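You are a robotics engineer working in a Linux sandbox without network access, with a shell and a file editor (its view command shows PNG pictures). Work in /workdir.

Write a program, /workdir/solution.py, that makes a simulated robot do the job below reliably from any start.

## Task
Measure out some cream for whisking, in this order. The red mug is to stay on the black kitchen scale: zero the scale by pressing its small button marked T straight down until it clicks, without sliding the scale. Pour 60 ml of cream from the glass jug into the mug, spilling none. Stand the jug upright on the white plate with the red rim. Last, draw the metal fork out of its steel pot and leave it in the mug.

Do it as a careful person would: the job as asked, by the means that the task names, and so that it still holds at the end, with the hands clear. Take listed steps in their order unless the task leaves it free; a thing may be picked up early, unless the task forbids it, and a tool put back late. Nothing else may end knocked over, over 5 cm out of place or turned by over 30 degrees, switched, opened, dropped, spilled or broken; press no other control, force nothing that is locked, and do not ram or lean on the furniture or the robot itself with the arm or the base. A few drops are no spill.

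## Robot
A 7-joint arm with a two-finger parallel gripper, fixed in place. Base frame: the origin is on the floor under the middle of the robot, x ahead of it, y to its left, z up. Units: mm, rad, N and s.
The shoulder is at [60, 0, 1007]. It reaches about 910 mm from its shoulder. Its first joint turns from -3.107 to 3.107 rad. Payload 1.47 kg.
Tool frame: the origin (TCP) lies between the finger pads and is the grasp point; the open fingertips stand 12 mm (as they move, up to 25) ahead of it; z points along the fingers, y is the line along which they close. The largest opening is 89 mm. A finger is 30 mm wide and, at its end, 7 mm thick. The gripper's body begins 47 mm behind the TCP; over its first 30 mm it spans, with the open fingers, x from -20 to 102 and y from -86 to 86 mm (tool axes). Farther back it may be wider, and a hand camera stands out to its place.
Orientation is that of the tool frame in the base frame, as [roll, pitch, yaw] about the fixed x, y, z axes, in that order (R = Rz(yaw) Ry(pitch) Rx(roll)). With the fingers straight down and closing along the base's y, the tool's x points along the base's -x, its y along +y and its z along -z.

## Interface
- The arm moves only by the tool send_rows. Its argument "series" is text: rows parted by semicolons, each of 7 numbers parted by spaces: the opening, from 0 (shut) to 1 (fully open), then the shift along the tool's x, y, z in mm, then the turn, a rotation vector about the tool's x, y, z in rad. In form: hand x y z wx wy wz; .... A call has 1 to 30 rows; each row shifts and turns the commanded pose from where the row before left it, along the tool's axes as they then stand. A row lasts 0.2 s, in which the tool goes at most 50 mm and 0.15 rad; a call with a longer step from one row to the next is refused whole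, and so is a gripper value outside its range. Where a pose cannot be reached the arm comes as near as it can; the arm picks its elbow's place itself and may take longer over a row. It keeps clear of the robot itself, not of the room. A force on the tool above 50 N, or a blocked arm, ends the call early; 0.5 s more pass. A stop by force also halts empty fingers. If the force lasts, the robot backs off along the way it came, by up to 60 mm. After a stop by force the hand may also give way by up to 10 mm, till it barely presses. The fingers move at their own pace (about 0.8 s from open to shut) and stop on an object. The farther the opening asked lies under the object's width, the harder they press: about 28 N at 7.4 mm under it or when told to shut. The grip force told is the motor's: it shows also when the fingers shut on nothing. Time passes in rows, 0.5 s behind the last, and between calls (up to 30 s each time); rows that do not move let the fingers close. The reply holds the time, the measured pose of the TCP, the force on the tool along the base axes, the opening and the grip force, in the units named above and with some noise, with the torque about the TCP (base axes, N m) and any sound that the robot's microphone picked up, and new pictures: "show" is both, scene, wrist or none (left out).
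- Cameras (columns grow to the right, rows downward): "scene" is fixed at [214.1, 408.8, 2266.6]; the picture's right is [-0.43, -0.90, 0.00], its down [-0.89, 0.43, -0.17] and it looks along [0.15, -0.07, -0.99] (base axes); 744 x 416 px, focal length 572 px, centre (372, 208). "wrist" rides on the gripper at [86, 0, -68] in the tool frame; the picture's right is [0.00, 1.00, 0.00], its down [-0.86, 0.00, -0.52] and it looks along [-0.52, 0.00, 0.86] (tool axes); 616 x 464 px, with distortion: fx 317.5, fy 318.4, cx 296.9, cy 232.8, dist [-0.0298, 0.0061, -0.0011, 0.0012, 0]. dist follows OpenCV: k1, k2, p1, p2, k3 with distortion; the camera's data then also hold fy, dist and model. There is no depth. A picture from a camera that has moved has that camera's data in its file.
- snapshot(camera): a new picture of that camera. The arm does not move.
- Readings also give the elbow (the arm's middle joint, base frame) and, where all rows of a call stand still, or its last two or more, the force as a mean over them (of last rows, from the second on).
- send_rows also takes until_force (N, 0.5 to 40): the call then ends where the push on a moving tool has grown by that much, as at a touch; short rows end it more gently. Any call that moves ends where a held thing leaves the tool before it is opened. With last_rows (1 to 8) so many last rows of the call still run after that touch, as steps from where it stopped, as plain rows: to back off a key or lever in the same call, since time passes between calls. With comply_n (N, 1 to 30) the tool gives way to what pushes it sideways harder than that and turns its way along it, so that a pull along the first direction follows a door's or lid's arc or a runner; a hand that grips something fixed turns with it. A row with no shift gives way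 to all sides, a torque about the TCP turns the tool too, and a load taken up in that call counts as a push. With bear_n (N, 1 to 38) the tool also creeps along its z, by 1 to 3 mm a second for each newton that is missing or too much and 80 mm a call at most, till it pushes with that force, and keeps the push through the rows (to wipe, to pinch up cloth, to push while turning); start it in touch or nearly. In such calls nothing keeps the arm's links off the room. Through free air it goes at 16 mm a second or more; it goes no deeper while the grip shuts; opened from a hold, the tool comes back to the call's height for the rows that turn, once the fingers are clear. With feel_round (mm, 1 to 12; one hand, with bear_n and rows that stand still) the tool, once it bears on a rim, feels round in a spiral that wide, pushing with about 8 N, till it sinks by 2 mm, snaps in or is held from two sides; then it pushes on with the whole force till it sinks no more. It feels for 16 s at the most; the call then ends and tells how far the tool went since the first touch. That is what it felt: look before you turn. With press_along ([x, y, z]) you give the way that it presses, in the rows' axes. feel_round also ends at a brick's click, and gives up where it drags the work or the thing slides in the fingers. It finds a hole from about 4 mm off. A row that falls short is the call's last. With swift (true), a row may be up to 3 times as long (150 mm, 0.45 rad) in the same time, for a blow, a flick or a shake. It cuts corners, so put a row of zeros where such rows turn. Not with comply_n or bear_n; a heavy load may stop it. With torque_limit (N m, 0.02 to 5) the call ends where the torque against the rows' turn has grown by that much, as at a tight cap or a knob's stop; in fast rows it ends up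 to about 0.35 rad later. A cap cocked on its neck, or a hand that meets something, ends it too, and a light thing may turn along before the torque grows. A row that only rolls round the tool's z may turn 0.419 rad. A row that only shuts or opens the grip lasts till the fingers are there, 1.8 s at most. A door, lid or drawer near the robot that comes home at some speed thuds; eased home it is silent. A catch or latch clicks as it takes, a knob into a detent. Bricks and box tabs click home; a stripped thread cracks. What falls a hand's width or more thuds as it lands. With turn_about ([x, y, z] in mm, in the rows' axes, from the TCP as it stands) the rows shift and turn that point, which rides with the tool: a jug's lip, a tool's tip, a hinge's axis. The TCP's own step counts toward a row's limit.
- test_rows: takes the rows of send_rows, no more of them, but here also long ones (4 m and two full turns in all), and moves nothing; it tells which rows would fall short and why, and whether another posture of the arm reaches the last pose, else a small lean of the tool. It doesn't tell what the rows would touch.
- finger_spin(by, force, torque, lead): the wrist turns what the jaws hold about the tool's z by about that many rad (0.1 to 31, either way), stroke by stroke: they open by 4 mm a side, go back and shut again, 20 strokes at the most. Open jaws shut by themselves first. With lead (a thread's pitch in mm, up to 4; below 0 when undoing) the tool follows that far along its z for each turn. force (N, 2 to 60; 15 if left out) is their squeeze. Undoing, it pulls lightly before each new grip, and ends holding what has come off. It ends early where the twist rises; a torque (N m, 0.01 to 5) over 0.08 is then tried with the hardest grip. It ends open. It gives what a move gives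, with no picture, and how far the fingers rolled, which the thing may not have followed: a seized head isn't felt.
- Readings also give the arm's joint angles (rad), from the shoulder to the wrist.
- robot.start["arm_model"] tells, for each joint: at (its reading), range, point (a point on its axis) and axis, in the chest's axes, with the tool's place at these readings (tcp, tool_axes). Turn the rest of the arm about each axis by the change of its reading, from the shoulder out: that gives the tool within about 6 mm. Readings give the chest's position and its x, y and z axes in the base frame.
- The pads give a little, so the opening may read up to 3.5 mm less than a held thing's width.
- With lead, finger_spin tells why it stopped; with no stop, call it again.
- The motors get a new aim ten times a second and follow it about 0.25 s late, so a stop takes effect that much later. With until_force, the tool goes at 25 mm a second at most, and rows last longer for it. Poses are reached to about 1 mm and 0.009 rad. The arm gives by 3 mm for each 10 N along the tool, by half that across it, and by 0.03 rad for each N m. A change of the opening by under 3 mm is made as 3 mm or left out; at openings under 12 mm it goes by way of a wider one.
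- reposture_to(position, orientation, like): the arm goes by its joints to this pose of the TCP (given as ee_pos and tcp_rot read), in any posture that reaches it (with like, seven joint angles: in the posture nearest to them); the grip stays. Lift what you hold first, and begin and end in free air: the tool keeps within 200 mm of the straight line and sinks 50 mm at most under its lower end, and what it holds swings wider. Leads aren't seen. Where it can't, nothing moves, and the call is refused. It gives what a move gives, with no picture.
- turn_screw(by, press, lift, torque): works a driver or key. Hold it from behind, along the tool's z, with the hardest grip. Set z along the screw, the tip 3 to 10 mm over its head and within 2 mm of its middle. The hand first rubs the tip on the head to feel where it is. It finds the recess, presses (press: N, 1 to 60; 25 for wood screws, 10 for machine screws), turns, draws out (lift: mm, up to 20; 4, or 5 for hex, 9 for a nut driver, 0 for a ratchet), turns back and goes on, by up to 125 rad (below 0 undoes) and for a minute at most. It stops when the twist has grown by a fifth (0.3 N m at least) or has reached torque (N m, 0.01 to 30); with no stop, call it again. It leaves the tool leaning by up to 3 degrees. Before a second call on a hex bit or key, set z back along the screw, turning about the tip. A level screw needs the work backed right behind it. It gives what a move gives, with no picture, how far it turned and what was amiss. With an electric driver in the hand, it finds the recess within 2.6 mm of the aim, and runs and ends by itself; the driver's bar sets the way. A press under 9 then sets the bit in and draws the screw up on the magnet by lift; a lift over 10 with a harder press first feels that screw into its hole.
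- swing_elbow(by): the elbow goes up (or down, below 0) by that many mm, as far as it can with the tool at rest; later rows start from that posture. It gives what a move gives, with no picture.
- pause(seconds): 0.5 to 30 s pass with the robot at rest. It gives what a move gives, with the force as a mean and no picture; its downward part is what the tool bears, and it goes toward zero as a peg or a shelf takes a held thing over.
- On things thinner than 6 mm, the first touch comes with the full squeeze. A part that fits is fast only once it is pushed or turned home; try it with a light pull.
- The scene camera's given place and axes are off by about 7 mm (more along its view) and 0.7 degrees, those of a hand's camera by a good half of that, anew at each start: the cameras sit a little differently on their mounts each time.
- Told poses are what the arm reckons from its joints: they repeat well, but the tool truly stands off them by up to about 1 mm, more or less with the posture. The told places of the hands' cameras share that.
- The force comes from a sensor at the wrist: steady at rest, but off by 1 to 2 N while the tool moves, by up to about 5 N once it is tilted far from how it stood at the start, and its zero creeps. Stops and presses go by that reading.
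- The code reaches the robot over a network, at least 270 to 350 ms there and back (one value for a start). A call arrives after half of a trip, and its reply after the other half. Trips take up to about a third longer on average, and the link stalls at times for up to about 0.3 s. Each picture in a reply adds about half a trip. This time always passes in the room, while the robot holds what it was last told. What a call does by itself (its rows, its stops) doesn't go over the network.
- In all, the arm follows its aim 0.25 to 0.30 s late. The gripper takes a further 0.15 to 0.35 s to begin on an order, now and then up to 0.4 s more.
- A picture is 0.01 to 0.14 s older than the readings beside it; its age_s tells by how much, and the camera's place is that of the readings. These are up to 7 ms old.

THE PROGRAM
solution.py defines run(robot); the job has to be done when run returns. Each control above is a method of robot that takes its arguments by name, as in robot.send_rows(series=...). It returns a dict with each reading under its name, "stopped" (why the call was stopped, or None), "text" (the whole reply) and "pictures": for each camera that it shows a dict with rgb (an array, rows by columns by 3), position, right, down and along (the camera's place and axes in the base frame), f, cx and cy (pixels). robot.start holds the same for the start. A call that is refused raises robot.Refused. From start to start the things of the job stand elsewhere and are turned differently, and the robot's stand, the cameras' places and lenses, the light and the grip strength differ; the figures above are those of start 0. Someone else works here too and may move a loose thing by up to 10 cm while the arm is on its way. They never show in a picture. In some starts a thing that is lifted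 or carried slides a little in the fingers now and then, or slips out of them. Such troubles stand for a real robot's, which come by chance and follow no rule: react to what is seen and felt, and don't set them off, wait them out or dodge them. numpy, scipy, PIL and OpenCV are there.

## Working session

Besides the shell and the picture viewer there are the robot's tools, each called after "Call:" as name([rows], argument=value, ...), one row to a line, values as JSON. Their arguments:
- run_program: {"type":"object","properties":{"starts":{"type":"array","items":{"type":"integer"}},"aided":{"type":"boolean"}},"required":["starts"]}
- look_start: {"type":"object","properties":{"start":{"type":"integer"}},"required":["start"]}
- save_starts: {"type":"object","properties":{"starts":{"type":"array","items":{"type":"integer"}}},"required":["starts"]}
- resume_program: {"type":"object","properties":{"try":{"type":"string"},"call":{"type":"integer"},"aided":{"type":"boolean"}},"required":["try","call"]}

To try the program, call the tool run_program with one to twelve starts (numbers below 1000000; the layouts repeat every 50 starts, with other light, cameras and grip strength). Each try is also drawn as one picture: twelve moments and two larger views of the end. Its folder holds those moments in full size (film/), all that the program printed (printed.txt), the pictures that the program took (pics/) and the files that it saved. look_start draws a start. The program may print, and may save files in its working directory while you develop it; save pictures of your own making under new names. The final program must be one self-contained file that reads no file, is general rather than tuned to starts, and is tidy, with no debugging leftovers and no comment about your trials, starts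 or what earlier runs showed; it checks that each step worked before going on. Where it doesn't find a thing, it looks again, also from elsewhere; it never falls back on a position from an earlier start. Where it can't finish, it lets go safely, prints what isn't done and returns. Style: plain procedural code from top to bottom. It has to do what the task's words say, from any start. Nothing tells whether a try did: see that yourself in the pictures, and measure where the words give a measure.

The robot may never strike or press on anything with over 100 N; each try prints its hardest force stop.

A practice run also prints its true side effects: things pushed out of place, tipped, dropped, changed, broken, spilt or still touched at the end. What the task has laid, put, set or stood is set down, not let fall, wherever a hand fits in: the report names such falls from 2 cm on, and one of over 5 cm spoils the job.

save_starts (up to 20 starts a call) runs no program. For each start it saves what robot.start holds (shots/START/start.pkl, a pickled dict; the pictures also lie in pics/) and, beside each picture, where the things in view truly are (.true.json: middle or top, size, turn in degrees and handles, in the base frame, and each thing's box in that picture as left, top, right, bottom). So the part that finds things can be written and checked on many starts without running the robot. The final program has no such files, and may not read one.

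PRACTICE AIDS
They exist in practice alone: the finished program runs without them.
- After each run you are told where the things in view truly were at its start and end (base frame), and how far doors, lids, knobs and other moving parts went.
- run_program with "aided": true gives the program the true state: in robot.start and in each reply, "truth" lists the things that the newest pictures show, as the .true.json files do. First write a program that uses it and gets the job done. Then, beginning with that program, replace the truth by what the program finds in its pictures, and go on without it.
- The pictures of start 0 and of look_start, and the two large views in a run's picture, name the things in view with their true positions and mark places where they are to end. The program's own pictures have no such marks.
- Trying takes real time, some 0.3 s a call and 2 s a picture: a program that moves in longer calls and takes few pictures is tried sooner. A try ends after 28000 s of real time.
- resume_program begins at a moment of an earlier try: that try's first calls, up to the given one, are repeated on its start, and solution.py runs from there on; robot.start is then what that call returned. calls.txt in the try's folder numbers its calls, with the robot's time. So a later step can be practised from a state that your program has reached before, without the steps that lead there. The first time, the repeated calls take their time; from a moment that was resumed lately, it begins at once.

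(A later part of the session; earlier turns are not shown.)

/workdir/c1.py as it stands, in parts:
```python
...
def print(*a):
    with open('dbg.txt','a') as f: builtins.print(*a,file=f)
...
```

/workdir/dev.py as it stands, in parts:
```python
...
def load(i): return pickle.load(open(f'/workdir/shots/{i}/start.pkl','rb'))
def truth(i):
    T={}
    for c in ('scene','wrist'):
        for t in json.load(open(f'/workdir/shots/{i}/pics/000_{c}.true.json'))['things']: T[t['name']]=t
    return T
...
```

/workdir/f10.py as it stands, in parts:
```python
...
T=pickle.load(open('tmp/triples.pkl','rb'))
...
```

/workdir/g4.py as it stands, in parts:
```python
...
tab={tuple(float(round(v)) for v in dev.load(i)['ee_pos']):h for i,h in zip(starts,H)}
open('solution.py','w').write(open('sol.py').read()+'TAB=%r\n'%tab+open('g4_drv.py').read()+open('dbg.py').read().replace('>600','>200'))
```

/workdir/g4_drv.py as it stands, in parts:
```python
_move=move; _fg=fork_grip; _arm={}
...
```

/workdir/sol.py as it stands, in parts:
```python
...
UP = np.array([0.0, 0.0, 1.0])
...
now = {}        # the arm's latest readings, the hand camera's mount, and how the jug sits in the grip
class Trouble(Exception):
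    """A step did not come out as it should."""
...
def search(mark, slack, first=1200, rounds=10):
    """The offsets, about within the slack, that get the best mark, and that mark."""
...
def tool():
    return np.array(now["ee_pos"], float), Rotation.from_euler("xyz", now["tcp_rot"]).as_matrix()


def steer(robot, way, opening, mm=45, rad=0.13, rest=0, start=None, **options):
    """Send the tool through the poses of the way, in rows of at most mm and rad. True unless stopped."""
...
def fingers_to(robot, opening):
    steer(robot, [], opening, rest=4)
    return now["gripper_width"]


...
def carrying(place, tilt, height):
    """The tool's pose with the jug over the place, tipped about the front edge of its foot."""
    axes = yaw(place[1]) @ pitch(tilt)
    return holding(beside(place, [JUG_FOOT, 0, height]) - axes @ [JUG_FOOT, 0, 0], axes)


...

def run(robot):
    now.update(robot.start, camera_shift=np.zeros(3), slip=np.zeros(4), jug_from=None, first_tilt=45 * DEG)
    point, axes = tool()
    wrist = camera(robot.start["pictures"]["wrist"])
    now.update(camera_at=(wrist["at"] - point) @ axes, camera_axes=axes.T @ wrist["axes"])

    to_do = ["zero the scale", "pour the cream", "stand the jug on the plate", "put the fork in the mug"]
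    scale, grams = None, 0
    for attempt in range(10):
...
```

Call:
run_program(starts=[14,30,33,34], aided=true)

```text
start 14: the program ran to its end; ended at 245 s after 158 calls; force stops 0; side effects: spilled 59 ml or g; spilled 59 ml, and the words allow no drop; something was spilt; picture: runs/028_start14/film.png
truly, at the start (base frame, mm): kitchen scale tare button middle [409.0, 275.0, 889.0], slid to -0.0 (shut 0.0, open 2.0); cream jug middle [348.0, 506.0, 935.0], turned -130.0 degrees; mug middle [458.0, 401.0, 934.0], turned 45.0 degrees; dessert plate middle [584.0, 177.0, 882.0], turned 37.0 degrees; fork middle [551.0, 613.0, 964.0], turned -101.0 degrees; kitchen scale middle [431.0, 375.0, 879.0], turned -45.0 degrees
truly, at the end (base frame, mm): kitchen scale tare button middle [409.0, 275.0, 889.0], slid to -0.0 (shut 0.0, open 2.0); cream jug middle [565.0, 184.0, 943.0], turned 157.0 degrees; mug middle [467.0, 399.0, 934.0], turned 35.0 degrees; dessert plate middle [584.0, 177.0, 882.0], turned 37.0 degrees; fork middle [551.0, 613.0, 964.0], turned -101.0 degrees; kitchen scale middle [431.0, 375.0, 879.0], turned -45.0 degrees; wooden spoon middle [633.0, 513.0, 1028.0], turned -16.0 degrees; utensil pot middle [622.0, 523.0, 955.0], turned -45.0 degrees; wooden spatula middle [638.0, 553.0, 1029.0], turned 65.0 degrees; utensil pot middle [552.0, 622.0, 945.0], turned -45.0 degrees
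truly, parts that move: kitchen scale tare button slides from 0 (shut) to 2 (open) mm: -0 at the start, -0 to 1.4 on the way, -0 at the end
display 59
display later 59
mug tilt 123.0
display emptied 0

start 30: the program ran to its end; ended at 253 s after 162 calls; force stops 0; side effects: spilled 59 ml or g; spilled 59 ml, and the words allow no drop; something was spilt; picture: runs/028_start30/film.png
truly, at the start (base frame, mm): kitchen scale tare button middle [339.0, 275.0, 889.0], slid to -0.0 (shut 0.0, open 2.0); cream jug middle [127.0, 485.0, 935.0], turned 19.0 degrees; mug middle [387.0, 401.0, 934.0], turned 45.0 degrees; dessert plate middle [489.0, 110.0, 882.0], turned 13.0 degrees; fork middle [480.0, 613.0, 964.0], turned -101.0 degrees; kitchen scale middle [361.0, 375.0, 879.0], turned -45.0 degrees
truly, at the end (base frame, mm): kitchen scale tare button middle [339.0, 275.0, 889.0], slid to -0.0 (shut 0.0, open 2.0); cream jug middle [472.0, 125.0, 943.0], turned 144.0 degrees; mug middle [392.0, 403.0, 934.0], turned 45.0 degrees; dessert plate middle [489.0, 110.0, 882.0], turned 13.0 degrees; fork middle [480.0, 613.0, 964.0], turned -101.0 degrees; kitchen scale middle [361.0, 375.0, 879.0], turned -45.0 degrees; wooden spoon middle [562.0, 513.0, 1028.0], turned -16.0 degrees; utensil pot middle [552.0, 523.0, 955.0], turned -45.0 degrees; wooden spatula middle [567.0, 553.0, 1029.0], turned 65.0 degrees; utensil pot middle [481.0, 622.0, 945.0], turned -45.0 degrees
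truly, parts that move: kitchen scale tare button slides from 0 (shut) to 2 (open) mm: -0 at the start, -0 to 1.4 on the way, -0 at the end
display 59
display later 59
mug tilt 123.0
display emptied 0

start 33: the program ran to its end; ended at 247 s after 156 calls; force stops 0; side effects: spilled 60 ml or g; spilled 60 ml, and the words allow no drop; something was spilt; picture: runs/028_start33/film.png
truly, at the start (base frame, mm): kitchen scale tare button middle [339.0, 275.0, 889.0], slid to -0.0 (shut 0.0, open 2.0); cream jug middle [156.0, 482.0, 935.0], turned -84.0 degrees; mug middle [387.0, 401.0, 934.0], turned 45.0 degrees; dessert plate middle [489.0, 151.0, 882.0], turned 90.0 degrees; fork middle [480.0, 614.0, 964.0], turned -101.0 degrees; kitchen scale middle [361.0, 375.0, 879.0], turned -45.0 degrees
truly, at the end (base frame, mm): kitchen scale tare button middle [339.0, 275.0, 889.0], slid to -0.0 (shut 0.0, open 2.0); cream jug middle [470.0, 162.0, 943.0], turned 151.0 degrees; mug middle [393.0, 400.0, 934.0], turned 43.0 degrees; dessert plate middle [489.0, 151.0, 882.0], turned 90.0 degrees; fork middle [480.0, 614.0, 964.0], turned -101.0 degrees; kitchen scale middle [361.0, 375.0, 879.0], turned -45.0 degrees; wooden spoon middle [562.0, 513.0, 1028.0], turned -16.0 degrees; utensil pot middle [552.0, 523.0, 955.0], turned -45.0 degrees; wooden spatula middle [567.0, 553.0, 1029.0], turned 65.0 degrees; utensil pot middle [481.0, 622.0, 945.0], turned -45.0 degrees
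truly, parts that move: kitchen scale tare button slides from 0 (shut) to 2 (open) mm: -0 at the start, -0 to 1.4 on the way, -0 at the end
display 60
display later 60
mug tilt 123.0
display emptied 0

start 34: the program ran to its end; ended at 247 s after 167 calls; force stops 0; side effects: spilled 61 ml or g; spilled 61 ml, and the words allow no drop; something was spilt; picture: runs/028_start34/film.png
truly, at the start (base frame, mm): kitchen scale tare button middle [374.0, 310.0, 889.0], slid to -0.0 (shut 0.0, open 2.0); cream jug middle [240.0, 567.0, 935.0], turned -152.0 degrees; mug middle [422.0, 436.0, 934.0], turned 45.0 degrees; dessert plate middle [502.0, 218.0, 882.0], turned -38.0 degrees; fork middle [516.0, 649.0, 964.0], turned -101.0 degrees; kitchen scale middle [396.0, 410.0, 879.0], turned -45.0 degrees; dishwasher program dial middle [249.0, 291.0, 752.0], turned to 0.0 degrees (shut 0.0, open 240.0)
truly, at the end (base frame, mm): kitchen scale tare button middle [374.0, 310.0, 889.0], slid to -0.0 (shut 0.0, open 2.0); cream jug middle [479.0, 231.0, 943.0], turned 155.0 degrees; mug middle [427.0, 437.0, 934.0], turned 43.0 degrees; dessert plate middle [502.0, 218.0, 882.0], turned -38.0 degrees; fork middle [516.0, 649.0, 964.0], turned -101.0 degrees; kitchen scale middle [396.0, 410.0, 879.0], turned -45.0 degrees; wooden spoon middle [597.0, 548.0, 1028.0], turned -16.0 degrees; utensil pot middle [587.0, 558.0, 955.0], turned -45.0 degrees; wooden spatula middle [603.0, 589.0, 1029.0], turned 65.0 degrees; utensil pot middle [516.0, 658.0, 945.0], turned -45.0 degrees
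truly, parts that move: kitchen scale tare button slides from 0 (shut) to 2 (open) mm: -0 at the start, -0 to 1.4 on the way, -0 at the end; dishwasher program dial turns from 0 (shut) to 240 (open) degrees: 0 at the start, 0 to 0 on the way, 0 at the end
display 61
display later 61
mug tilt 123.0
display emptied 0
```

```bash
cd /workdir && python - <<'E'
import glob,re,dev,numpy as np,collections
M=collections.defaultdict(list)
for d in sorted(glob.glob('runs/02[5-8]_start*')):
    n=int(d.split('start')[1]); T=dev.truth(n%50); txt=open(d+'/dbg.txt').read()
    m=re.search(r'find_jug t\d+ p\d+ -> \(\[(.*?)\],(.*?)\)',txt)
    if m and 'cream jug' in T:
        p=np.array(eval(m.group(1))); h=float(m.group(2)); c=p[:2]-19.5*np.array([np.cos(h),np.sin(h)])
        e=np.linalg.norm(c-T['cream jug']['centre'][:2]); M['jug err'].append((-round(e),d[5:]))
    for l in txt.splitlines():
        f=l.split()[0] if l.split() else ''
        mm=re.search(r'\[([0-9., -]+)\] *(cpu[0-9.]+)? *$',l)
        if f in('calibrate_camera','survey_scale','find_button','read_display','find_plate','find_mug','find_jug','turn_jug','face_handle','track_jug','find_fork','take_jug','spot_scale') and mm and '!!' not in l:
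            v=eval('['+mm.group(1)+']')
            if len(v)==3 and v[0]>2: continue
            M[f+(' None' if '-> None' in l and f in('find_mug','read_display','find_plate','find_button','spot_scale') else '')].append((v[-1] if f!='find_fork' else min(v),d[5:]))
        if f=='fit_handle': M[f].append((float(l.split(',')[1].split(')')[0]),d[5:]))
        if f=='fit_fork' and mm: M['fit_fork'].append((max(eval('['+mm.group(1)+']')),d[5:]))
for k,v in M.items():
    v.sort(); print('%-18s n=%4d'%(k,len(v)),[(a,b.replace('start','')) for a,b in v[:5]])
print(sorted(round(a,2) for a,b in M['fit_fork']))
E
```

```text
jug err            n=  40 [(-5, '025_3'), (-5, '026_8'), (-4, '025_20'), (-4, '025_21'), (-4, '025_22')]
spot_scale         n= 171 [(0.68, '025_21'), (0.69, '027_31'), (0.73, '026_16'), (0.73, '027_28'), (0.74, '025_26')]
calibrate_camera   n=  40 [(0.79, '026_11'), (0.79, '027_27'), (0.8, '026_16'), (0.8, '026_22'), (0.81, '025_22')]
find_mug           n= 181 [(0.61, '025_2'), (0.61, '025_22'), (0.69, '025_21'), (0.71, '025_19'), (0.72, '025_23')]
survey_scale       n= 131 [(0.73, '028_14'), (0.74, '025_3'), (0.74, '025_3'), (0.74, '026_14'), (0.74, '027_14')]
find_button        n=  56 [(0.59, '025_24'), (0.6, '025_20'), (0.6, '027_29'), (0.61, '025_1'), (0.61, '025_19')]
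read_display       n= 971 [(0.62, '027_29'), (0.63, '025_26'), (0.63, '027_29'), (0.63, '027_29'), (0.63, '027_29')]
find_plate         n=  95 [(0.32, '025_1'), (0.33, '025_25'), (0.33, '025_26'), (0.33, '027_29'), (0.34, '025_0')]
fit_handle         n= 207 [(0.212, '025_3'), (0.222, '028_34'), (0.228, '025_3'), (0.236, '025_3'), (0.239, '025_3')]
find_jug           n=  53 [(0.64, '025_1'), (0.64, '025_3'), (0.64, '025_3'), (0.65, '026_1'), (0.65, '026_8')]
turn_jug           n=  39 [(0.39, '026_16'), (0.41, '026_22'), (0.41, '026_4'), (0.41, '027_4'), (0.42, '026_24')]
face_handle        n= 115 [(0.4, '027_4'), (0.41, '028_14'), (0.42, '027_32'), (0.43, '027_31'), (0.45, '025_25')]
track_jug          n= 966 [(0.42, '027_14'), (0.43, '025_26'), (0.45, '025_21'), (0.45, '027_30'), (0.45, '027_30')]
take_jug           n=  33 [(0.68, '025_20'), (0.68, '026_11'), (0.7, '027_31'), (0.71, '028_14'), (0.72, '025_0')]
fit_fork           n=  46 [(0.35, '027_28'), (0.36, '027_26'), (0.37, '025_1'), (0.37, '025_2'), (0.37, '025_21')]
find_fork          n=  23 [(0.58, '025_21'), (0.61, '027_14'), (0.63, '025_20'), (0.63, '027_25'), (0.64, '027_28')]
[0.35, 0.36, 0.37, 0.37, 0.37, 0.37, 0.38, 0.38, 0.38, 0.38, 0.38, 0.38, 0.39, 0.39, 0.39, 0.39, 0.4, 0.4, 0.4, 0.4, 0.41, 0.42, 0.43, 0.84, 0.87, 0.87, 0.87, 0.88, 0.88, 0.88, 0.89, 0.89, 0.89, 0.89, 0.89, 0.89, 0.89, 0.9, 0.9, 0.9, 0.9, 0.9, 0.9, 0.91, 0.91, 0.91]
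```

```bash
cd /workdir && cat > g7.py <<'E'
import sys,dev
tab={}
for a in sys.argv[1:]:
    n,*v=a.split(':'); tab[tuple(float(round(x)) for x in dev.load(int(n)%50)['ee_pos'])]=[int(x) for x in v]
d=open('g4_drv.py').read(); d=d[:d.index('def run(robot)')]
d+='''
_move2=move
def move(robot,way,opening,**k):
    if _arm.get("J") and now.get("jug_from") and len(way)==1 and k.get("mm")==12 and opening==0 and abs((way[0][0]-tool()[0])[2]-60)<8:
        J=_arm.pop("J"); _move(robot,[carrying(now["jug_from"],0,J)],0,mm=12)
        steer(robot,[(tool()[0]+15*UP,tool()[1])],17,mm=5); fingers_to(robot,0)
        raise Trouble("JUG DROPPED at %d"%J)
    _move2(robot,way,opening,**k)
_run0=run
def run(robot):
    point=np.array(robot.start["ee_pos"])
    _arm["J"],_arm["H"]=min(TAB.items(),key=lambda kv:np.linalg.norm(np.array(kv[0])-point))[1]
    _run0(robot)
'''
open('solution.py','w').write(open('sol.py').read()+'TAB=%r\n'%tab+d+open('dbg.py').read().replace('>600','>520'))
E
python g7.py 3:62:80 5:62:1080 6:62:110 7:62:130 16:62:80 24:62:1110 34:62:80 35:62:95 36:50:1130 37:70:80 38:62:110 39:62:130 && python -c "import solution"
```

```text
(no output)
```

Call:
run_program(starts=[3,5,6,7,16,24,34,35,36,37,38,39], aided=true)

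```text
start 3: the program ran to its end; ended at 506 s after 303 calls; force stops 0; side effects: none; picture: runs/029_start3/film.png
truly, at the start (base frame, mm): kitchen scale tare button middle [374.0, 169.0, 889.0], slid to -0.0 (shut 0.0, open 2.0); cream jug middle [323.0, 505.0, 935.0], turned -79.0 degrees; mug middle [422.0, 295.0, 934.0], turned 45.0 degrees; dessert plate middle [506.0, 56.0, 882.0], turned 58.0 degrees; fork middle [516.0, 508.0, 964.0], turned -101.0 degrees; kitchen scale middle [396.0, 269.0, 879.0], turned -45.0 degrees; wooden spoon middle [597.0, 407.0, 1028.0], turned -16.0 degrees; copper saucepan middle [544.0, 615.0, 1422.0], turned -135.0 degrees; wooden spatula middle [603.0, 447.0, 1029.0], turned 65.0 degrees
truly, at the end (base frame, mm): kitchen scale tare button middle [374.0, 169.0, 889.0], slid to -0.0 (shut 0.0, open 2.0); cream jug middle [485.0, 70.0, 943.0], turned 147.0 degrees; mug middle [422.0, 295.0, 934.0], turned 45.0 degrees; dessert plate middle [506.0, 56.0, 882.0], turned 58.0 degrees; fork middle [417.0, 308.0, 974.0], turned 72.0 degrees; kitchen scale middle [396.0, 269.0, 879.0], turned -45.0 degrees; wooden spoon middle [597.0, 407.0, 1028.0], turned 122.0 degrees; wooden spatula middle [603.0, 447.0, 1029.0], turned 65.0 degrees; utensil pot middle [587.0, 417.0, 955.0], turned -45.0 degrees; utensil pot middle [516.0, 516.0, 945.0], turned -45.0 degrees
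truly, parts that move: kitchen scale tare button slides from 0 (shut) to 2 (open) mm: -0 at the start, -0 to 1.4 on the way, -0 at the end
While trying to pour the cream: JUG DROPPED at 62.
While trying to pour the cream: the jug's handle does not come round.
Poured 60 g of cream.
While trying to put the fork in the mug: DROPPED at 80.
All done.

start 5: the program ran to its end; ended at 521 s after 302 calls; force stops 0; side effects: none; picture: runs/029_start5/film.png
truly, at the start (base frame, mm): kitchen scale tare button middle [339.0, 275.0, 889.0], slid to -0.0 (shut 0.0, open 2.0); cream jug middle [262.0, 625.0, 935.0], turned -15.0 degrees; mug middle [387.0, 401.0, 934.0], turned 45.0 degrees; dessert plate middle [559.0, 184.0, 882.0], turned 161.0 degrees; fork middle [480.0, 613.0, 964.0], turned -101.0 degrees; kitchen scale middle [361.0, 375.0, 879.0], turned -45.0 degrees
truly, at the end (base frame, mm): kitchen scale tare button middle [339.0, 275.0, 889.0], slid to -0.0 (shut 0.0, open 2.0); cream jug middle [538.0, 191.0, 943.0], turned 163.0 degrees; mug middle [387.0, 401.0, 934.0], turned 45.0 degrees; dessert plate middle [559.0, 184.0, 882.0], turned 161.0 degrees; fork middle [480.0, 616.0, 969.0], turned -105.0 degrees; kitchen scale middle [361.0, 375.0, 879.0], turned -45.0 degrees; wooden spoon middle [562.0, 513.0, 1028.0], turned 122.0 degrees; wooden spatula middle [567.0, 553.0, 1029.0], turned 65.0 degrees; utensil pot middle [552.0, 523.0, 955.0], turned -45.0 degrees; utensil pot middle [478.0, 622.0, 945.0], turned -41.0 degrees; copper saucepan middle [509.0, 721.0, 1422.0], turned -135.0 degrees
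truly, parts that move: kitchen scale tare button slides from 0 (shut) to 2 (open) mm: -0 at the start, -0 to 1.4 on the way, -0 at the end
While trying to pour the cream: JUG DROPPED at 62.
While trying to pour the cream: the hand was stopped on its way.
Poured 60 g of cream.
While trying to put the fork in the mug: DROPPED at 80.
While trying to put the fork in the mug: the hand was stopped on its way.
CUT

start 6: the program ran to its end; ended at 522 s after 294 calls; force stops 0; side effects: wooden spoon was pushed out of place; picture: runs/029_start6/film.png
truly, at the start (base frame, mm): kitchen scale tare button middle [374.0, 310.0, 889.0], slid to -0.0 (shut 0.0, open 2.0); cream jug middle [226.0, 508.0, 935.0], turned 58.0 degrees; mug middle [422.0, 436.0, 934.0], turned 45.0 degrees; dessert plate middle [676.0, 295.0, 882.0], turned 57.0 degrees; fork middle [516.0, 649.0, 964.0], turned -101.0 degrees; kitchen scale middle [396.0, 410.0, 879.0], turned -45.0 degrees; wooden spoon middle [597.0, 548.0, 1028.0], turned -16.0 degrees; wooden spatula middle [603.0, 589.0, 1029.0], turned 65.0 degrees
truly, at the end (base frame, mm): kitchen scale tare button middle [374.0, 310.0, 889.0], slid to -0.0 (shut 0.0, open 2.0); cream jug middle [643.0, 299.0, 943.0], turned 178.0 degrees; mug middle [422.0, 436.0, 934.0], turned 45.0 degrees; dessert plate middle [676.0, 295.0, 882.0], turned 57.0 degrees; fork middle [522.0, 652.0, 965.0], turned -65.0 degrees; kitchen scale middle [396.0, 410.0, 879.0], turned -45.0 degrees; wooden spatula middle [604.0, 591.0, 1029.0], turned 58.0 degrees; wooden spoon middle [614.0, 576.0, 1020.0], turned 47.0 degrees; utensil pot middle [587.0, 563.0, 955.0], turned -51.0 degrees; utensil pot middle [516.0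, 658.0, 945.0], turned -45.0 degrees
truly, parts that move: kitchen scale tare button slides from 0 (shut) to 2 (open) mm: -0 at the start, -0 to 1.5 on the way, -0 at the end
While trying to pour the cream: JUG DROPPED at 62.
Poured 60 g of cream.
While trying to put the fork in the mug: DROPPED at 110.
While trying to put the fork in the mug: the way to the fork is blocked.
While trying to put the fork in the mug: the way to the fork is blocked.
While trying to put the fork in the mug: the way to the fork is blocked.
While trying to put the fork in the mug: the way to the fork is blocked.
While trying to put the fork in the mug: the way to the fork is blocked.
CUT

start 7: the program ran to its end; ended at 354 s after 223 calls; force stops 0; side effects: none; picture: runs/029_start7/film.png
truly, at the start (base frame, mm): kitchen scale tare button middle [374.0, 240.0, 889.0], slid to -0.0 (shut 0.0, open 2.0); cream jug middle [246.0, 552.0, 935.0], turned -175.0 degrees; mug middle [422.0, 366.0, 934.0], turned 45.0 degrees; dessert plate middle [554.0, 149.0, 882.0], turned 59.0 degrees; fork middle [516.0, 578.0, 964.0], turned -101.0 degrees; kitchen scale middle [396.0, 339.0, 879.0], turned -45.0 degrees
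truly, at the end (base frame, mm): kitchen scale tare button middle [374.0, 240.0, 889.0], slid to -0.0 (shut 0.0, open 2.0); cream jug middle [535.0, 156.0, 943.0], turned 160.0 degrees; mug middle [422.0, 365.0, 934.0], turned 45.0 degrees; dessert plate middle [554.0, 149.0, 882.0], turned 59.0 degrees; fork middle [417.0, 378.0, 974.0], turned 73.0 degrees; kitchen scale middle [396.0, 339.0, 879.0], turned -45.0 degrees; wooden spoon middle [597.0, 478.0, 1028.0], turned 122.0 degrees; wooden spatula middle [603.0, 518.0, 1029.0], turned 65.0 degrees; utensil pot middle [587.0, 488.0, 955.0], turned -45.0 degrees; utensil pot middle [516.0, 587.0, 945.0], turned -45.0 degrees
truly, parts that move: kitchen scale tare button slides from 0 (shut) to 2 (open) mm: -0 at the start, -0 to 1.4 on the way, -0 at the end
While trying to pour the cream: JUG DROPPED at 62.
Poured 61 g of cream.
While trying to put the fork in the mug: DROPPED at 130.
All done.

start 16: the program ran to its end; ended at 375 s after 229 calls; force stops 0; side effects: none; picture: runs/029_start16/film.png
truly, at the start (base frame, mm): kitchen scale tare button middle [339.0, 204.0, 889.0], slid to -0.0 (shut 0.0, open 2.0); cream jug middle [195.0, 357.0, 935.0], turned 48.0 degrees; mug middle [387.0, 330.0, 934.0], turned 45.0 degrees; dessert plate middle [511.0, 67.0, 882.0], turned 24.0 degrees; fork middle [480.0, 543.0, 964.0], turned -101.0 degrees; kitchen scale middle [361.0, 304.0, 879.0], turned -45.0 degrees
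truly, at the end (base frame, mm): kitchen scale tare button middle [339.0, 204.0, 889.0], slid to -0.0 (shut 0.0, open 2.0); cream jug middle [492.0, 80.0, 943.0], turned 151.0 degrees; mug middle [387.0, 330.0, 934.0], turned 45.0 degrees; dessert plate middle [511.0, 67.0, 882.0], turned 24.0 degrees; fork middle [365.0, 289.0, 973.0], turned -109.0 degrees; kitchen scale middle [361.0, 304.0, 879.0], turned -45.0 degrees; wooden spoon middle [562.0, 442.0, 1028.0], turned 122.0 degrees; wooden spatula middle [567.0, 482.0, 1029.0], turned 65.0 degrees; utensil pot middle [552.0, 452.0, 955.0], turned -45.0 degrees; utensil pot middle [481.0, 551.0, 945.0], turned -45.0 degrees
truly, parts that move: kitchen scale tare button slides from 0 (shut) to 2 (open) mm: -0 at the start, -0 to 1.4 on the way, -0 at the end
While trying to pour the cream: JUG DROPPED at 62.
Poured 61 g of cream.
While trying to put the fork in the mug: DROPPED at 80.
All done.

start 24: the program ran to its end; ended at 372 s after 225 calls; force stops 0; side effects: none; picture: runs/029_start24/film.png
truly, at the start (base frame, mm): kitchen scale tare button middle [384.0, -45.0, 889.0], slid to -0.0 (shut 0.0, open 2.0); cream jug middle [577.0, 198.0, 935.0], turned -127.0 degrees; mug middle [507.0, 10.0, 934.0], turned 0.0 degrees; dessert plate middle [585.0, -268.0, 882.0], turned 22.0 degrees; fork middle [723.0, 94.0, 964.0], turned -146.0 degrees; kitchen scale middle [470.0, 10.0, 879.0], turned -90.0 degrees
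truly, at the end (base frame, mm): kitchen scale tare button middle [384.0, -45.0, 889.0], slid to -0.0 (shut 0.0, open 2.0); cream jug middle [570.0, -248.0, 943.0], turned 133.0 degrees; mug middle [507.0, 10.0, 934.0], turned 0.0 degrees; dessert plate middle [585.0, -268.0, 882.0], turned 22.0 degrees; fork middle [515.0, 22.0, 973.0], turned 26.0 degrees; kitchen scale middle [470.0, 10.0, 879.0], turned -90.0 degrees; wooden spoon middle [710.0, -34.0, 1028.0], turned 77.0 degrees; wooden spatula middle [742.0, -10.0, 1029.0], turned 20.0 degrees; utensil pot middle [710.0, -20.0, 955.0], turned -90.0 degrees; utensil pot middle [730.0, 100.0, 945.0], turned -90.0 degrees
truly, parts that move: kitchen scale tare button slides from 0 (shut) to 2 (open) mm: -0 at the start, -0 to 1.5 on the way, -0 at the end
While trying to pour the cream: JUG DROPPED at 62.
Poured 61 g of cream.
While trying to put the fork in the mug: DROPPED at 110.
All done.

start 34: the program ran to its end; ended at 519 s after 308 calls; force stops 0; side effects: none; picture: runs/029_start34/film.png
truly, at the start (base frame, mm): kitchen scale tare button middle [374.0, 310.0, 889.0], slid to -0.0 (shut 0.0, open 2.0); cream jug middle [240.0, 567.0, 935.0], turned -152.0 degrees; mug middle [422.0, 436.0, 934.0], turned 45.0 degrees; dessert plate middle [502.0, 218.0, 882.0], turned -38.0 degrees; fork middle [516.0, 649.0, 964.0], turned -101.0 degrees; kitchen scale middle [396.0, 410.0, 879.0], turned -45.0 degrees; dishwasher program dial middle [249.0, 291.0, 752.0], turned to 0.0 degrees (shut 0.0, open 240.0)
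truly, at the end (base frame, mm): kitchen scale tare button middle [374.0, 310.0, 889.0], slid to -0.0 (shut 0.0, open 2.0); cream jug middle [479.0, 229.0, 943.0], turned 156.0 degrees; mug middle [422.0, 436.0, 934.0], turned 45.0 degrees; dessert plate middle [502.0, 218.0, 882.0], turned -38.0 degrees; fork middle [400.0, 395.0, 973.0], turned -109.0 degrees; kitchen scale middle [396.0, 410.0, 879.0], turned -45.0 degrees; wooden spoon middle [597.0, 548.0, 1028.0], turned 122.0 degrees; wooden spatula middle [603.0, 589.0, 1029.0], turned 65.0 degrees; utensil pot middle [587.0, 558.0, 955.0], turned -45.0 degrees; utensil pot middle [517.0, 655.0, 945.0], turned -45.0 degrees
truly, parts that move: kitchen scale tare button slides from 0 (shut) to 2 (open) mm: -0 at the start, -0 to 1.4 on the way, -0 at the end; dishwasher program dial turns from 0 (shut) to 240 (open) degrees: 0 at the start, 0 to 0 on the way, 0 at the end
While trying to pour the cream: JUG DROPPED at 62.
While trying to pour the cream: the jug's handle does not come round.
Poured 61 g of cream.
While trying to put the fork in the mug: DROPPED at 80.
All done.

start 35: the program ran to its end; ended at 499 s after 305 calls; force stops 0; side effects: none; picture: runs/029_start35/film.png
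truly, at the start (base frame, mm): kitchen scale tare button middle [339.0, 275.0, 889.0], slid to -0.0 (shut 0.0, open 2.0); cream jug middle [259.0, 569.0, 935.0], turned -165.0 degrees; mug middle [387.0, 401.0, 934.0], turned 45.0 degrees; dessert plate middle [584.0, 249.0, 882.0], turned -153.0 degrees; fork middle [480.0, 613.0, 964.0], turned -101.0 degrees; kitchen scale middle [361.0, 375.0, 879.0], turned -45.0 degrees; wooden spoon middle [562.0, 513.0, 1028.0], turned -16.0 degrees
truly, at the end (base frame, mm): kitchen scale tare button middle [339.0, 275.0, 889.0], slid to -0.0 (shut 0.0, open 2.0); cream jug middle [562.0, 250.0, 943.0], turned 174.0 degrees; mug middle [387.0, 401.0, 934.0], turned 45.0 degrees; dessert plate middle [584.0, 249.0, 882.0], turned -153.0 degrees; fork middle [364.0, 360.0, 973.0], turned -107.0 degrees; kitchen scale middle [361.0, 375.0, 879.0], turned -45.0 degrees; wooden spoon middle [562.0, 513.0, 1028.0], turned 122.0 degrees; wooden spatula middle [567.0, 553.0, 1029.0], turned 65.0 degrees; utensil pot middle [552.0, 523.0, 955.0], turned -45.0 degrees; utensil pot middle [481.0, 622.0, 945.0], turned -45.0 degrees
truly, parts that move: kitchen scale tare button slides from 0 (shut) to 2 (open) mm: -0 at the start, -0 to 1.4 on the way, -0 at the end
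While trying to pour the cream: JUG DROPPED at 62.
While trying to pour the cream: the hand was stopped on its way.
Poured 59 g of cream.
While trying to put the fork in the mug: DROPPED at 95.
All done.

start 36: the program ran to its end; ended at 521 s after 311 calls; force stops 0; side effects: fork is still touched; picture: runs/029_start36/film.png
truly, at the start (base frame, mm): kitchen scale tare button middle [339.0, 275.0, 889.0], slid to -0.0 (shut 0.0, open 2.0); cream jug middle [200.0, 523.0, 935.0], turned 148.0 degrees; mug middle [387.0, 401.0, 934.0], turned 45.0 degrees; dessert plate middle [485.0, 153.0, 882.0], turned 145.0 degrees; fork middle [480.0, 613.0, 964.0], turned -101.0 degrees; kitchen scale middle [361.0, 375.0, 879.0], turned -45.0 degrees
truly, at the end (base frame, mm): kitchen scale tare button middle [339.0, 275.0, 889.0], slid to -0.0 (shut 0.0, open 2.0); cream jug middle [467.0, 164.0, 943.0], turned 151.0 degrees; mug middle [387.0, 401.0, 934.0], turned 45.0 degrees; dessert plate middle [485.0, 153.0, 882.0], turned 145.0 degrees; fork middle [476.0, 600.0, 994.0], turned -106.0 degrees; kitchen scale middle [361.0, 375.0, 879.0], turned -45.0 degrees; wooden spatula middle [567.0, 553.0, 1029.0], turned 65.0 degrees; wooden spoon middle [562.0, 513.0, 1028.0], turned 122.0 degrees; utensil pot middle [481.0, 622.0, 945.0], turned -45.0 degrees; utensil pot middle [552.0, 523.0, 955.0], turned -45.0 degrees; copper saucepan middle [509.0, 721.0, 1422.0], turned -135.0 degrees
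truly, parts that move: kitchen scale tare button slides from 0 (shut) to 2 (open) mm: -0 at the start, -0 to 1.5 on the way, -0 at the end
While trying to pour the cream: the hand was stopped on its way.
While trying to pour the cream: the hand was stopped on its way.
While trying to pour the cream: JUG DROPPED at 50.
Poured 60 g of cream.
While trying to put the fork in the mug: DROPPED at 130.
CUT

start 37: the program ran to its end; ended at 381 s after 230 calls; force stops 0; side effects: none; picture: runs/029_start37/film.png
truly, at the start (base frame, mm): kitchen scale tare button middle [374.0, 310.0, 889.0], slid to -0.0 (shut 0.0, open 2.0); cream jug middle [156.0, 483.0, 935.0], turned 72.0 degrees; mug middle [422.0, 436.0, 934.0], turned 45.0 degrees; dessert plate middle [586.0, 240.0, 882.0], turned -141.0 degrees; fork middle [516.0, 649.0, 964.0], turned -101.0 degrees; kitchen scale middle [396.0, 410.0, 879.0], turned -45.0 degrees
truly, at the end (base frame, mm): kitchen scale tare button middle [374.0, 310.0, 889.0], slid to -0.0 (shut 0.0, open 2.0); cream jug middle [565.0, 244.0, 943.0], turned 166.0 degrees; mug middle [422.0, 436.0, 934.0], turned 45.0 degrees; dessert plate middle [586.0, 240.0, 882.0], turned -141.0 degrees; fork middle [399.0, 395.0, 973.0], turned -112.0 degrees; kitchen scale middle [396.0, 410.0, 879.0], turned -45.0 degrees; wooden spoon middle [621.0, 554.0, 1023.0], turned 7.0 degrees; wooden spatula middle [602.0, 589.0, 1029.0], turned 64.0 degrees; utensil pot middle [587.0, 558.0, 955.0], turned -45.0 degrees; utensil pot middle [518.0, 657.0, 945.0], turned -47.0 degrees
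truly, parts that move: kitchen scale tare button slides from 0 (shut) to 2 (open) mm: -0 at the start, -0 to 1.4 on the way, -0 at the end
While trying to pour the cream: JUG DROPPED at 70.
Poured 60 g of cream.
While trying to put the fork in the mug: DROPPED at 80.
All done.

start 38: the program ran to its end; ended at 379 s after 223 calls; force stops 0; side effects: none; picture: runs/029_start38/film.png
truly, at the start (base frame, mm): kitchen scale tare button middle [374.0, 240.0, 889.0], slid to -0.0 (shut 0.0, open 2.0); cream jug middle [262.0, 479.0, 935.0], turned -54.0 degrees; mug middle [422.0, 366.0, 934.0], turned 45.0 degrees; dessert plate middle [546.0, 109.0, 882.0], turned 153.0 degrees; fork middle [516.0, 578.0, 964.0], turned -101.0 degrees; kitchen scale middle [396.0, 339.0, 879.0], turned -45.0 degrees
truly, at the end (base frame, mm): kitchen scale tare button middle [374.0, 240.0, 889.0], slid to -0.0 (shut 0.0, open 2.0); cream jug middle [527.0, 119.0, 943.0], turned 152.0 degrees; mug middle [422.0, 366.0, 934.0], turned 45.0 degrees; dessert plate middle [546.0, 109.0, 882.0], turned 153.0 degrees; fork middle [417.0, 378.0, 974.0], turned 72.0 degrees; kitchen scale middle [396.0, 339.0, 879.0], turned -45.0 degrees; wooden spoon middle [597.0, 478.0, 1028.0], turned 122.0 degrees; wooden spatula middle [603.0, 518.0, 1029.0], turned 65.0 degrees; utensil pot middle [587.0, 488.0, 955.0], turned -45.0 degrees; utensil pot middle [516.0, 587.0, 945.0], turned -45.0 degrees
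truly, parts that move: kitchen scale tare button slides from 0 (shut) to 2 (open) mm: -0 at the start, -0 to 1.4 on the way, -0 at the end
While trying to pour the cream: JUG DROPPED at 62.
Poured 60 g of cream.
While trying to put the fork in the mug: DROPPED at 110.
All done.

start 39: the program ran to its end; ended at 370 s after 218 calls; force stops 0; side effects: none; picture: runs/029_start39/film.png
truly, at the start (base frame, mm): kitchen scale tare button middle [339.0, 204.0, 889.0], slid to -0.0 (shut 0.0, open 2.0); cream jug middle [181.0, 459.0, 935.0], turned -165.0 degrees; mug middle [387.0, 330.0, 934.0], turned 45.0 degrees; dessert plate middle [499.0, 143.0, 882.0], turned 130.0 degrees; fork middle [480.0, 543.0, 964.0], turned -101.0 degrees; kitchen scale middle [361.0, 304.0, 879.0], turned -45.0 degrees; wooden spoon middle [562.0, 443.0, 1028.0], turned -16.0 degrees
truly, at the end (base frame, mm): kitchen scale tare button middle [339.0, 204.0, 889.0], slid to -0.0 (shut 0.0, open 2.0); cream jug middle [474.0, 149.0, 943.0], turned 165.0 degrees; mug middle [387.0, 330.0, 934.0], turned 45.0 degrees; dessert plate middle [499.0, 143.0, 882.0], turned 130.0 degrees; fork middle [364.0, 289.0, 973.0], turned -108.0 degrees; kitchen scale middle [361.0, 304.0, 879.0], turned -45.0 degrees; wooden spoon middle [562.0, 443.0, 1028.0], turned 122.0 degrees; wooden spatula middle [567.0, 483.0, 1029.0], turned 65.0 degrees; utensil pot middle [552.0, 453.0, 955.0], turned -45.0 degrees; utensil pot middle [481.0, 551.0, 945.0], turned -45.0 degrees
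truly, parts that move: kitchen scale tare button slides from 0 (shut) to 2 (open) mm: -0 at the start, -0 to 1.5 on the way, -0 at the end
While trying to pour the cream: JUG DROPPED at 62.
Poured 61 g of cream.
While trying to put the fork in the mug: DROPPED at 130.
All done.
```

```bash
cd /workdir && ls && wc -l sol.py && cat mk.sh && cat dbg.py && ls runs | tail -30
```

```text
c1.py
cal1.py
chk.py
core.py
d1.py
dbg.py
dev.py
e1.py
e2.py
e3.py
e4.py
e5.py
e6.py
f1.py
f10.py
f11.py
f12.py
f13.py
f14.py
f15.py
f16.py
f17.py
f18.py
f2.py
f3.py
f4.py
f5.py
f6.py
f7.py
f8.py
f9.py
g1.py
g2_drv.py
g2v.py
g3_drv.py
g4.py
g4_drv.py
g5.py
g5_drv.py
g6_drv.py
g7.py
h.py
j1.py
j2.py
j3.py
k1.py
m1.py
mk.sh
mont.py
o1.py
o2.py
o3.py
pics
pics.py
r1.py
rd.sh
runs
shots
sol.py
sol_v1.py
sol_v2.py
sol_v3a.py
sol_v3b.py
solution.py
start0
t1.py
t2.py
t3.py
t4.py
t5.py
t6.py
t7.py
t8.py
t9.py
tab.py
tmp
vis.py
vis2.py
xlib.py
1088 sol.py
#!/bin/bash
cd /workdir; cat sol.py dbg.py > solution.py; python -c "import solution" && echo built


# ======== development logging
import functools, time as _time, traceback as _tb
_depth=[0]; _marks=[]; _npic=[0]
def _log(*a):
    with open('dbg.txt','a') as f: print(*a,file=f)
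def _s(x):
    if isinstance(x,dict): return 'pic'
    if isinstance(x,np.ndarray): return str(np.round(x,1).tolist()) if x.size<=4 else 'M'
    if isinstance(x,(tuple,list)): return '('+','.join(_s(y) for y in x[:4])+')'
    if isinstance(x,(float,np.floating)): return '%.3f'%x
    return str(x)
def _wrap(name):
    fn=globals()[name]
    @functools.wraps(fn)
    def w(*a,**k):
        _depth[0]+=1; t0=_time.process_time(); n0=len(_marks)
        try:
            r=fn(*a,**k); out=_s(r); return r
        except BaseException as e:
            out='!! %s %s'%(type(e).__name__,e)
            if not isinstance(e,Trouble): out+=_tb.format_exc()
            raise
        finally:
            _depth[0]-=1; m=_marks[n0:]; del _marks[n0:]
            if name=='spot_scale': m=sorted(m)[-2:]
            if name=='track_fork': out+=' tip %s swing %.0f'%(_s(now['fork'][0]),fork_swing(now['fork'][1])/DEG)
            if name=='fit_fork' and not out.startswith('!!'): out='tip %s down %s across %s'%(r[0][0].round().tolist(),r[0][1][:,2].round(2).tolist(),r[0][1][:,1].round(2).tolist()); m=m[1::2]
            if name=='fork_grip' and not out.startswith('!!'): out+=' tilt %.0f'%np.degrees(np.arccos(-r[1][2,2]))
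            if name=='track_jug': out+=' slip '+_s(now['slip']/[1,1,1,DEG])
            _log(' '*_depth[0]+'%s t%.0f p%d ->'%(name,now['time_s'],_npic[0]),out,m or '','cpu%.1f'%(_time.process_time()-t0) if _time.process_time()-t0>0.5 else '')
    globals()[name]=w
for _n in '''calibrate_camera spot_scale read_display find_scale survey_scale find_button zero_scale find_plate spot_jug fit_handle find_jug turn_jug track_jug face_handle lift_jug take_jug carry_way find_mug set_jug_down dose pour_cream stand_jug_on_plate fit_fork find_fork track_fork fork_grip stand_fork fork_is_in_mug draw_fork put_fork_in_mug let_go_safely'''.split():
    if _n in globals(): _wrap(_n)
_search=search
def search(*a,**k):
    r=_search(*a,**k); _marks.append(round(float(r[1]),2)); return r
class _Robot:
    def __init__(s,r): s.r=r; s.start=r.start; s.Refused=r.Refused; s.n=0
    def __getattr__(s,name):
        def call(**k):
            try: r=getattr(s.r,name)(**k)
            except s.Refused as e: _log(' '*_depth[0]+'# REFUSED',name,e); raise
            s.n+=1
            if r.get('time_s',0)>600: raise _Cut()
            if r.get('pictures'): _npic[0]+=1
            if name!='snapshot':
                with open('calls_dbg.txt','a') as f: print(s.n,name,r['time_s'],r['ee_pos'],r['force'],r['wrist_torque'],r['gripper_width'],r['gripper_force'],np.round(r['joint angles'],1),r.get('elbow'),r.get('heard'),r['stopped'],file=f)
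                if r['stopped'] or r.get('heard'): _log(' '*_depth[0]+'# call',s.n,r['ee_pos'],r['force'],r.get('heard') or '',(r['stopped'] or '')[:70])
                if 'short' in r['text']: _log(' '*_depth[0]+'# SHORT',s.n,r['ee_pos'],r['text'][r['text'].find('elbow'):][:330].replace('\n',' | '))
            return r
        return call
_run=run
class _Cut(BaseException): pass
def run(robot):
    try: _run(_Robot(robot))
    except _Cut: print('CUT')
026_start4
026_start8
027_start14
027_start25
027_start26
027_start27
027_start28
027_start29
027_start3
027_start30
027_start31
027_start32
027_start33
027_start4
028_start14
028_start30
028_start33
028_start34
029_start16
029_start24
029_start3
029_start34
029_start35
029_start36
029_start37
029_start38
029_start39
029_start5
029_start6
029_start7
```

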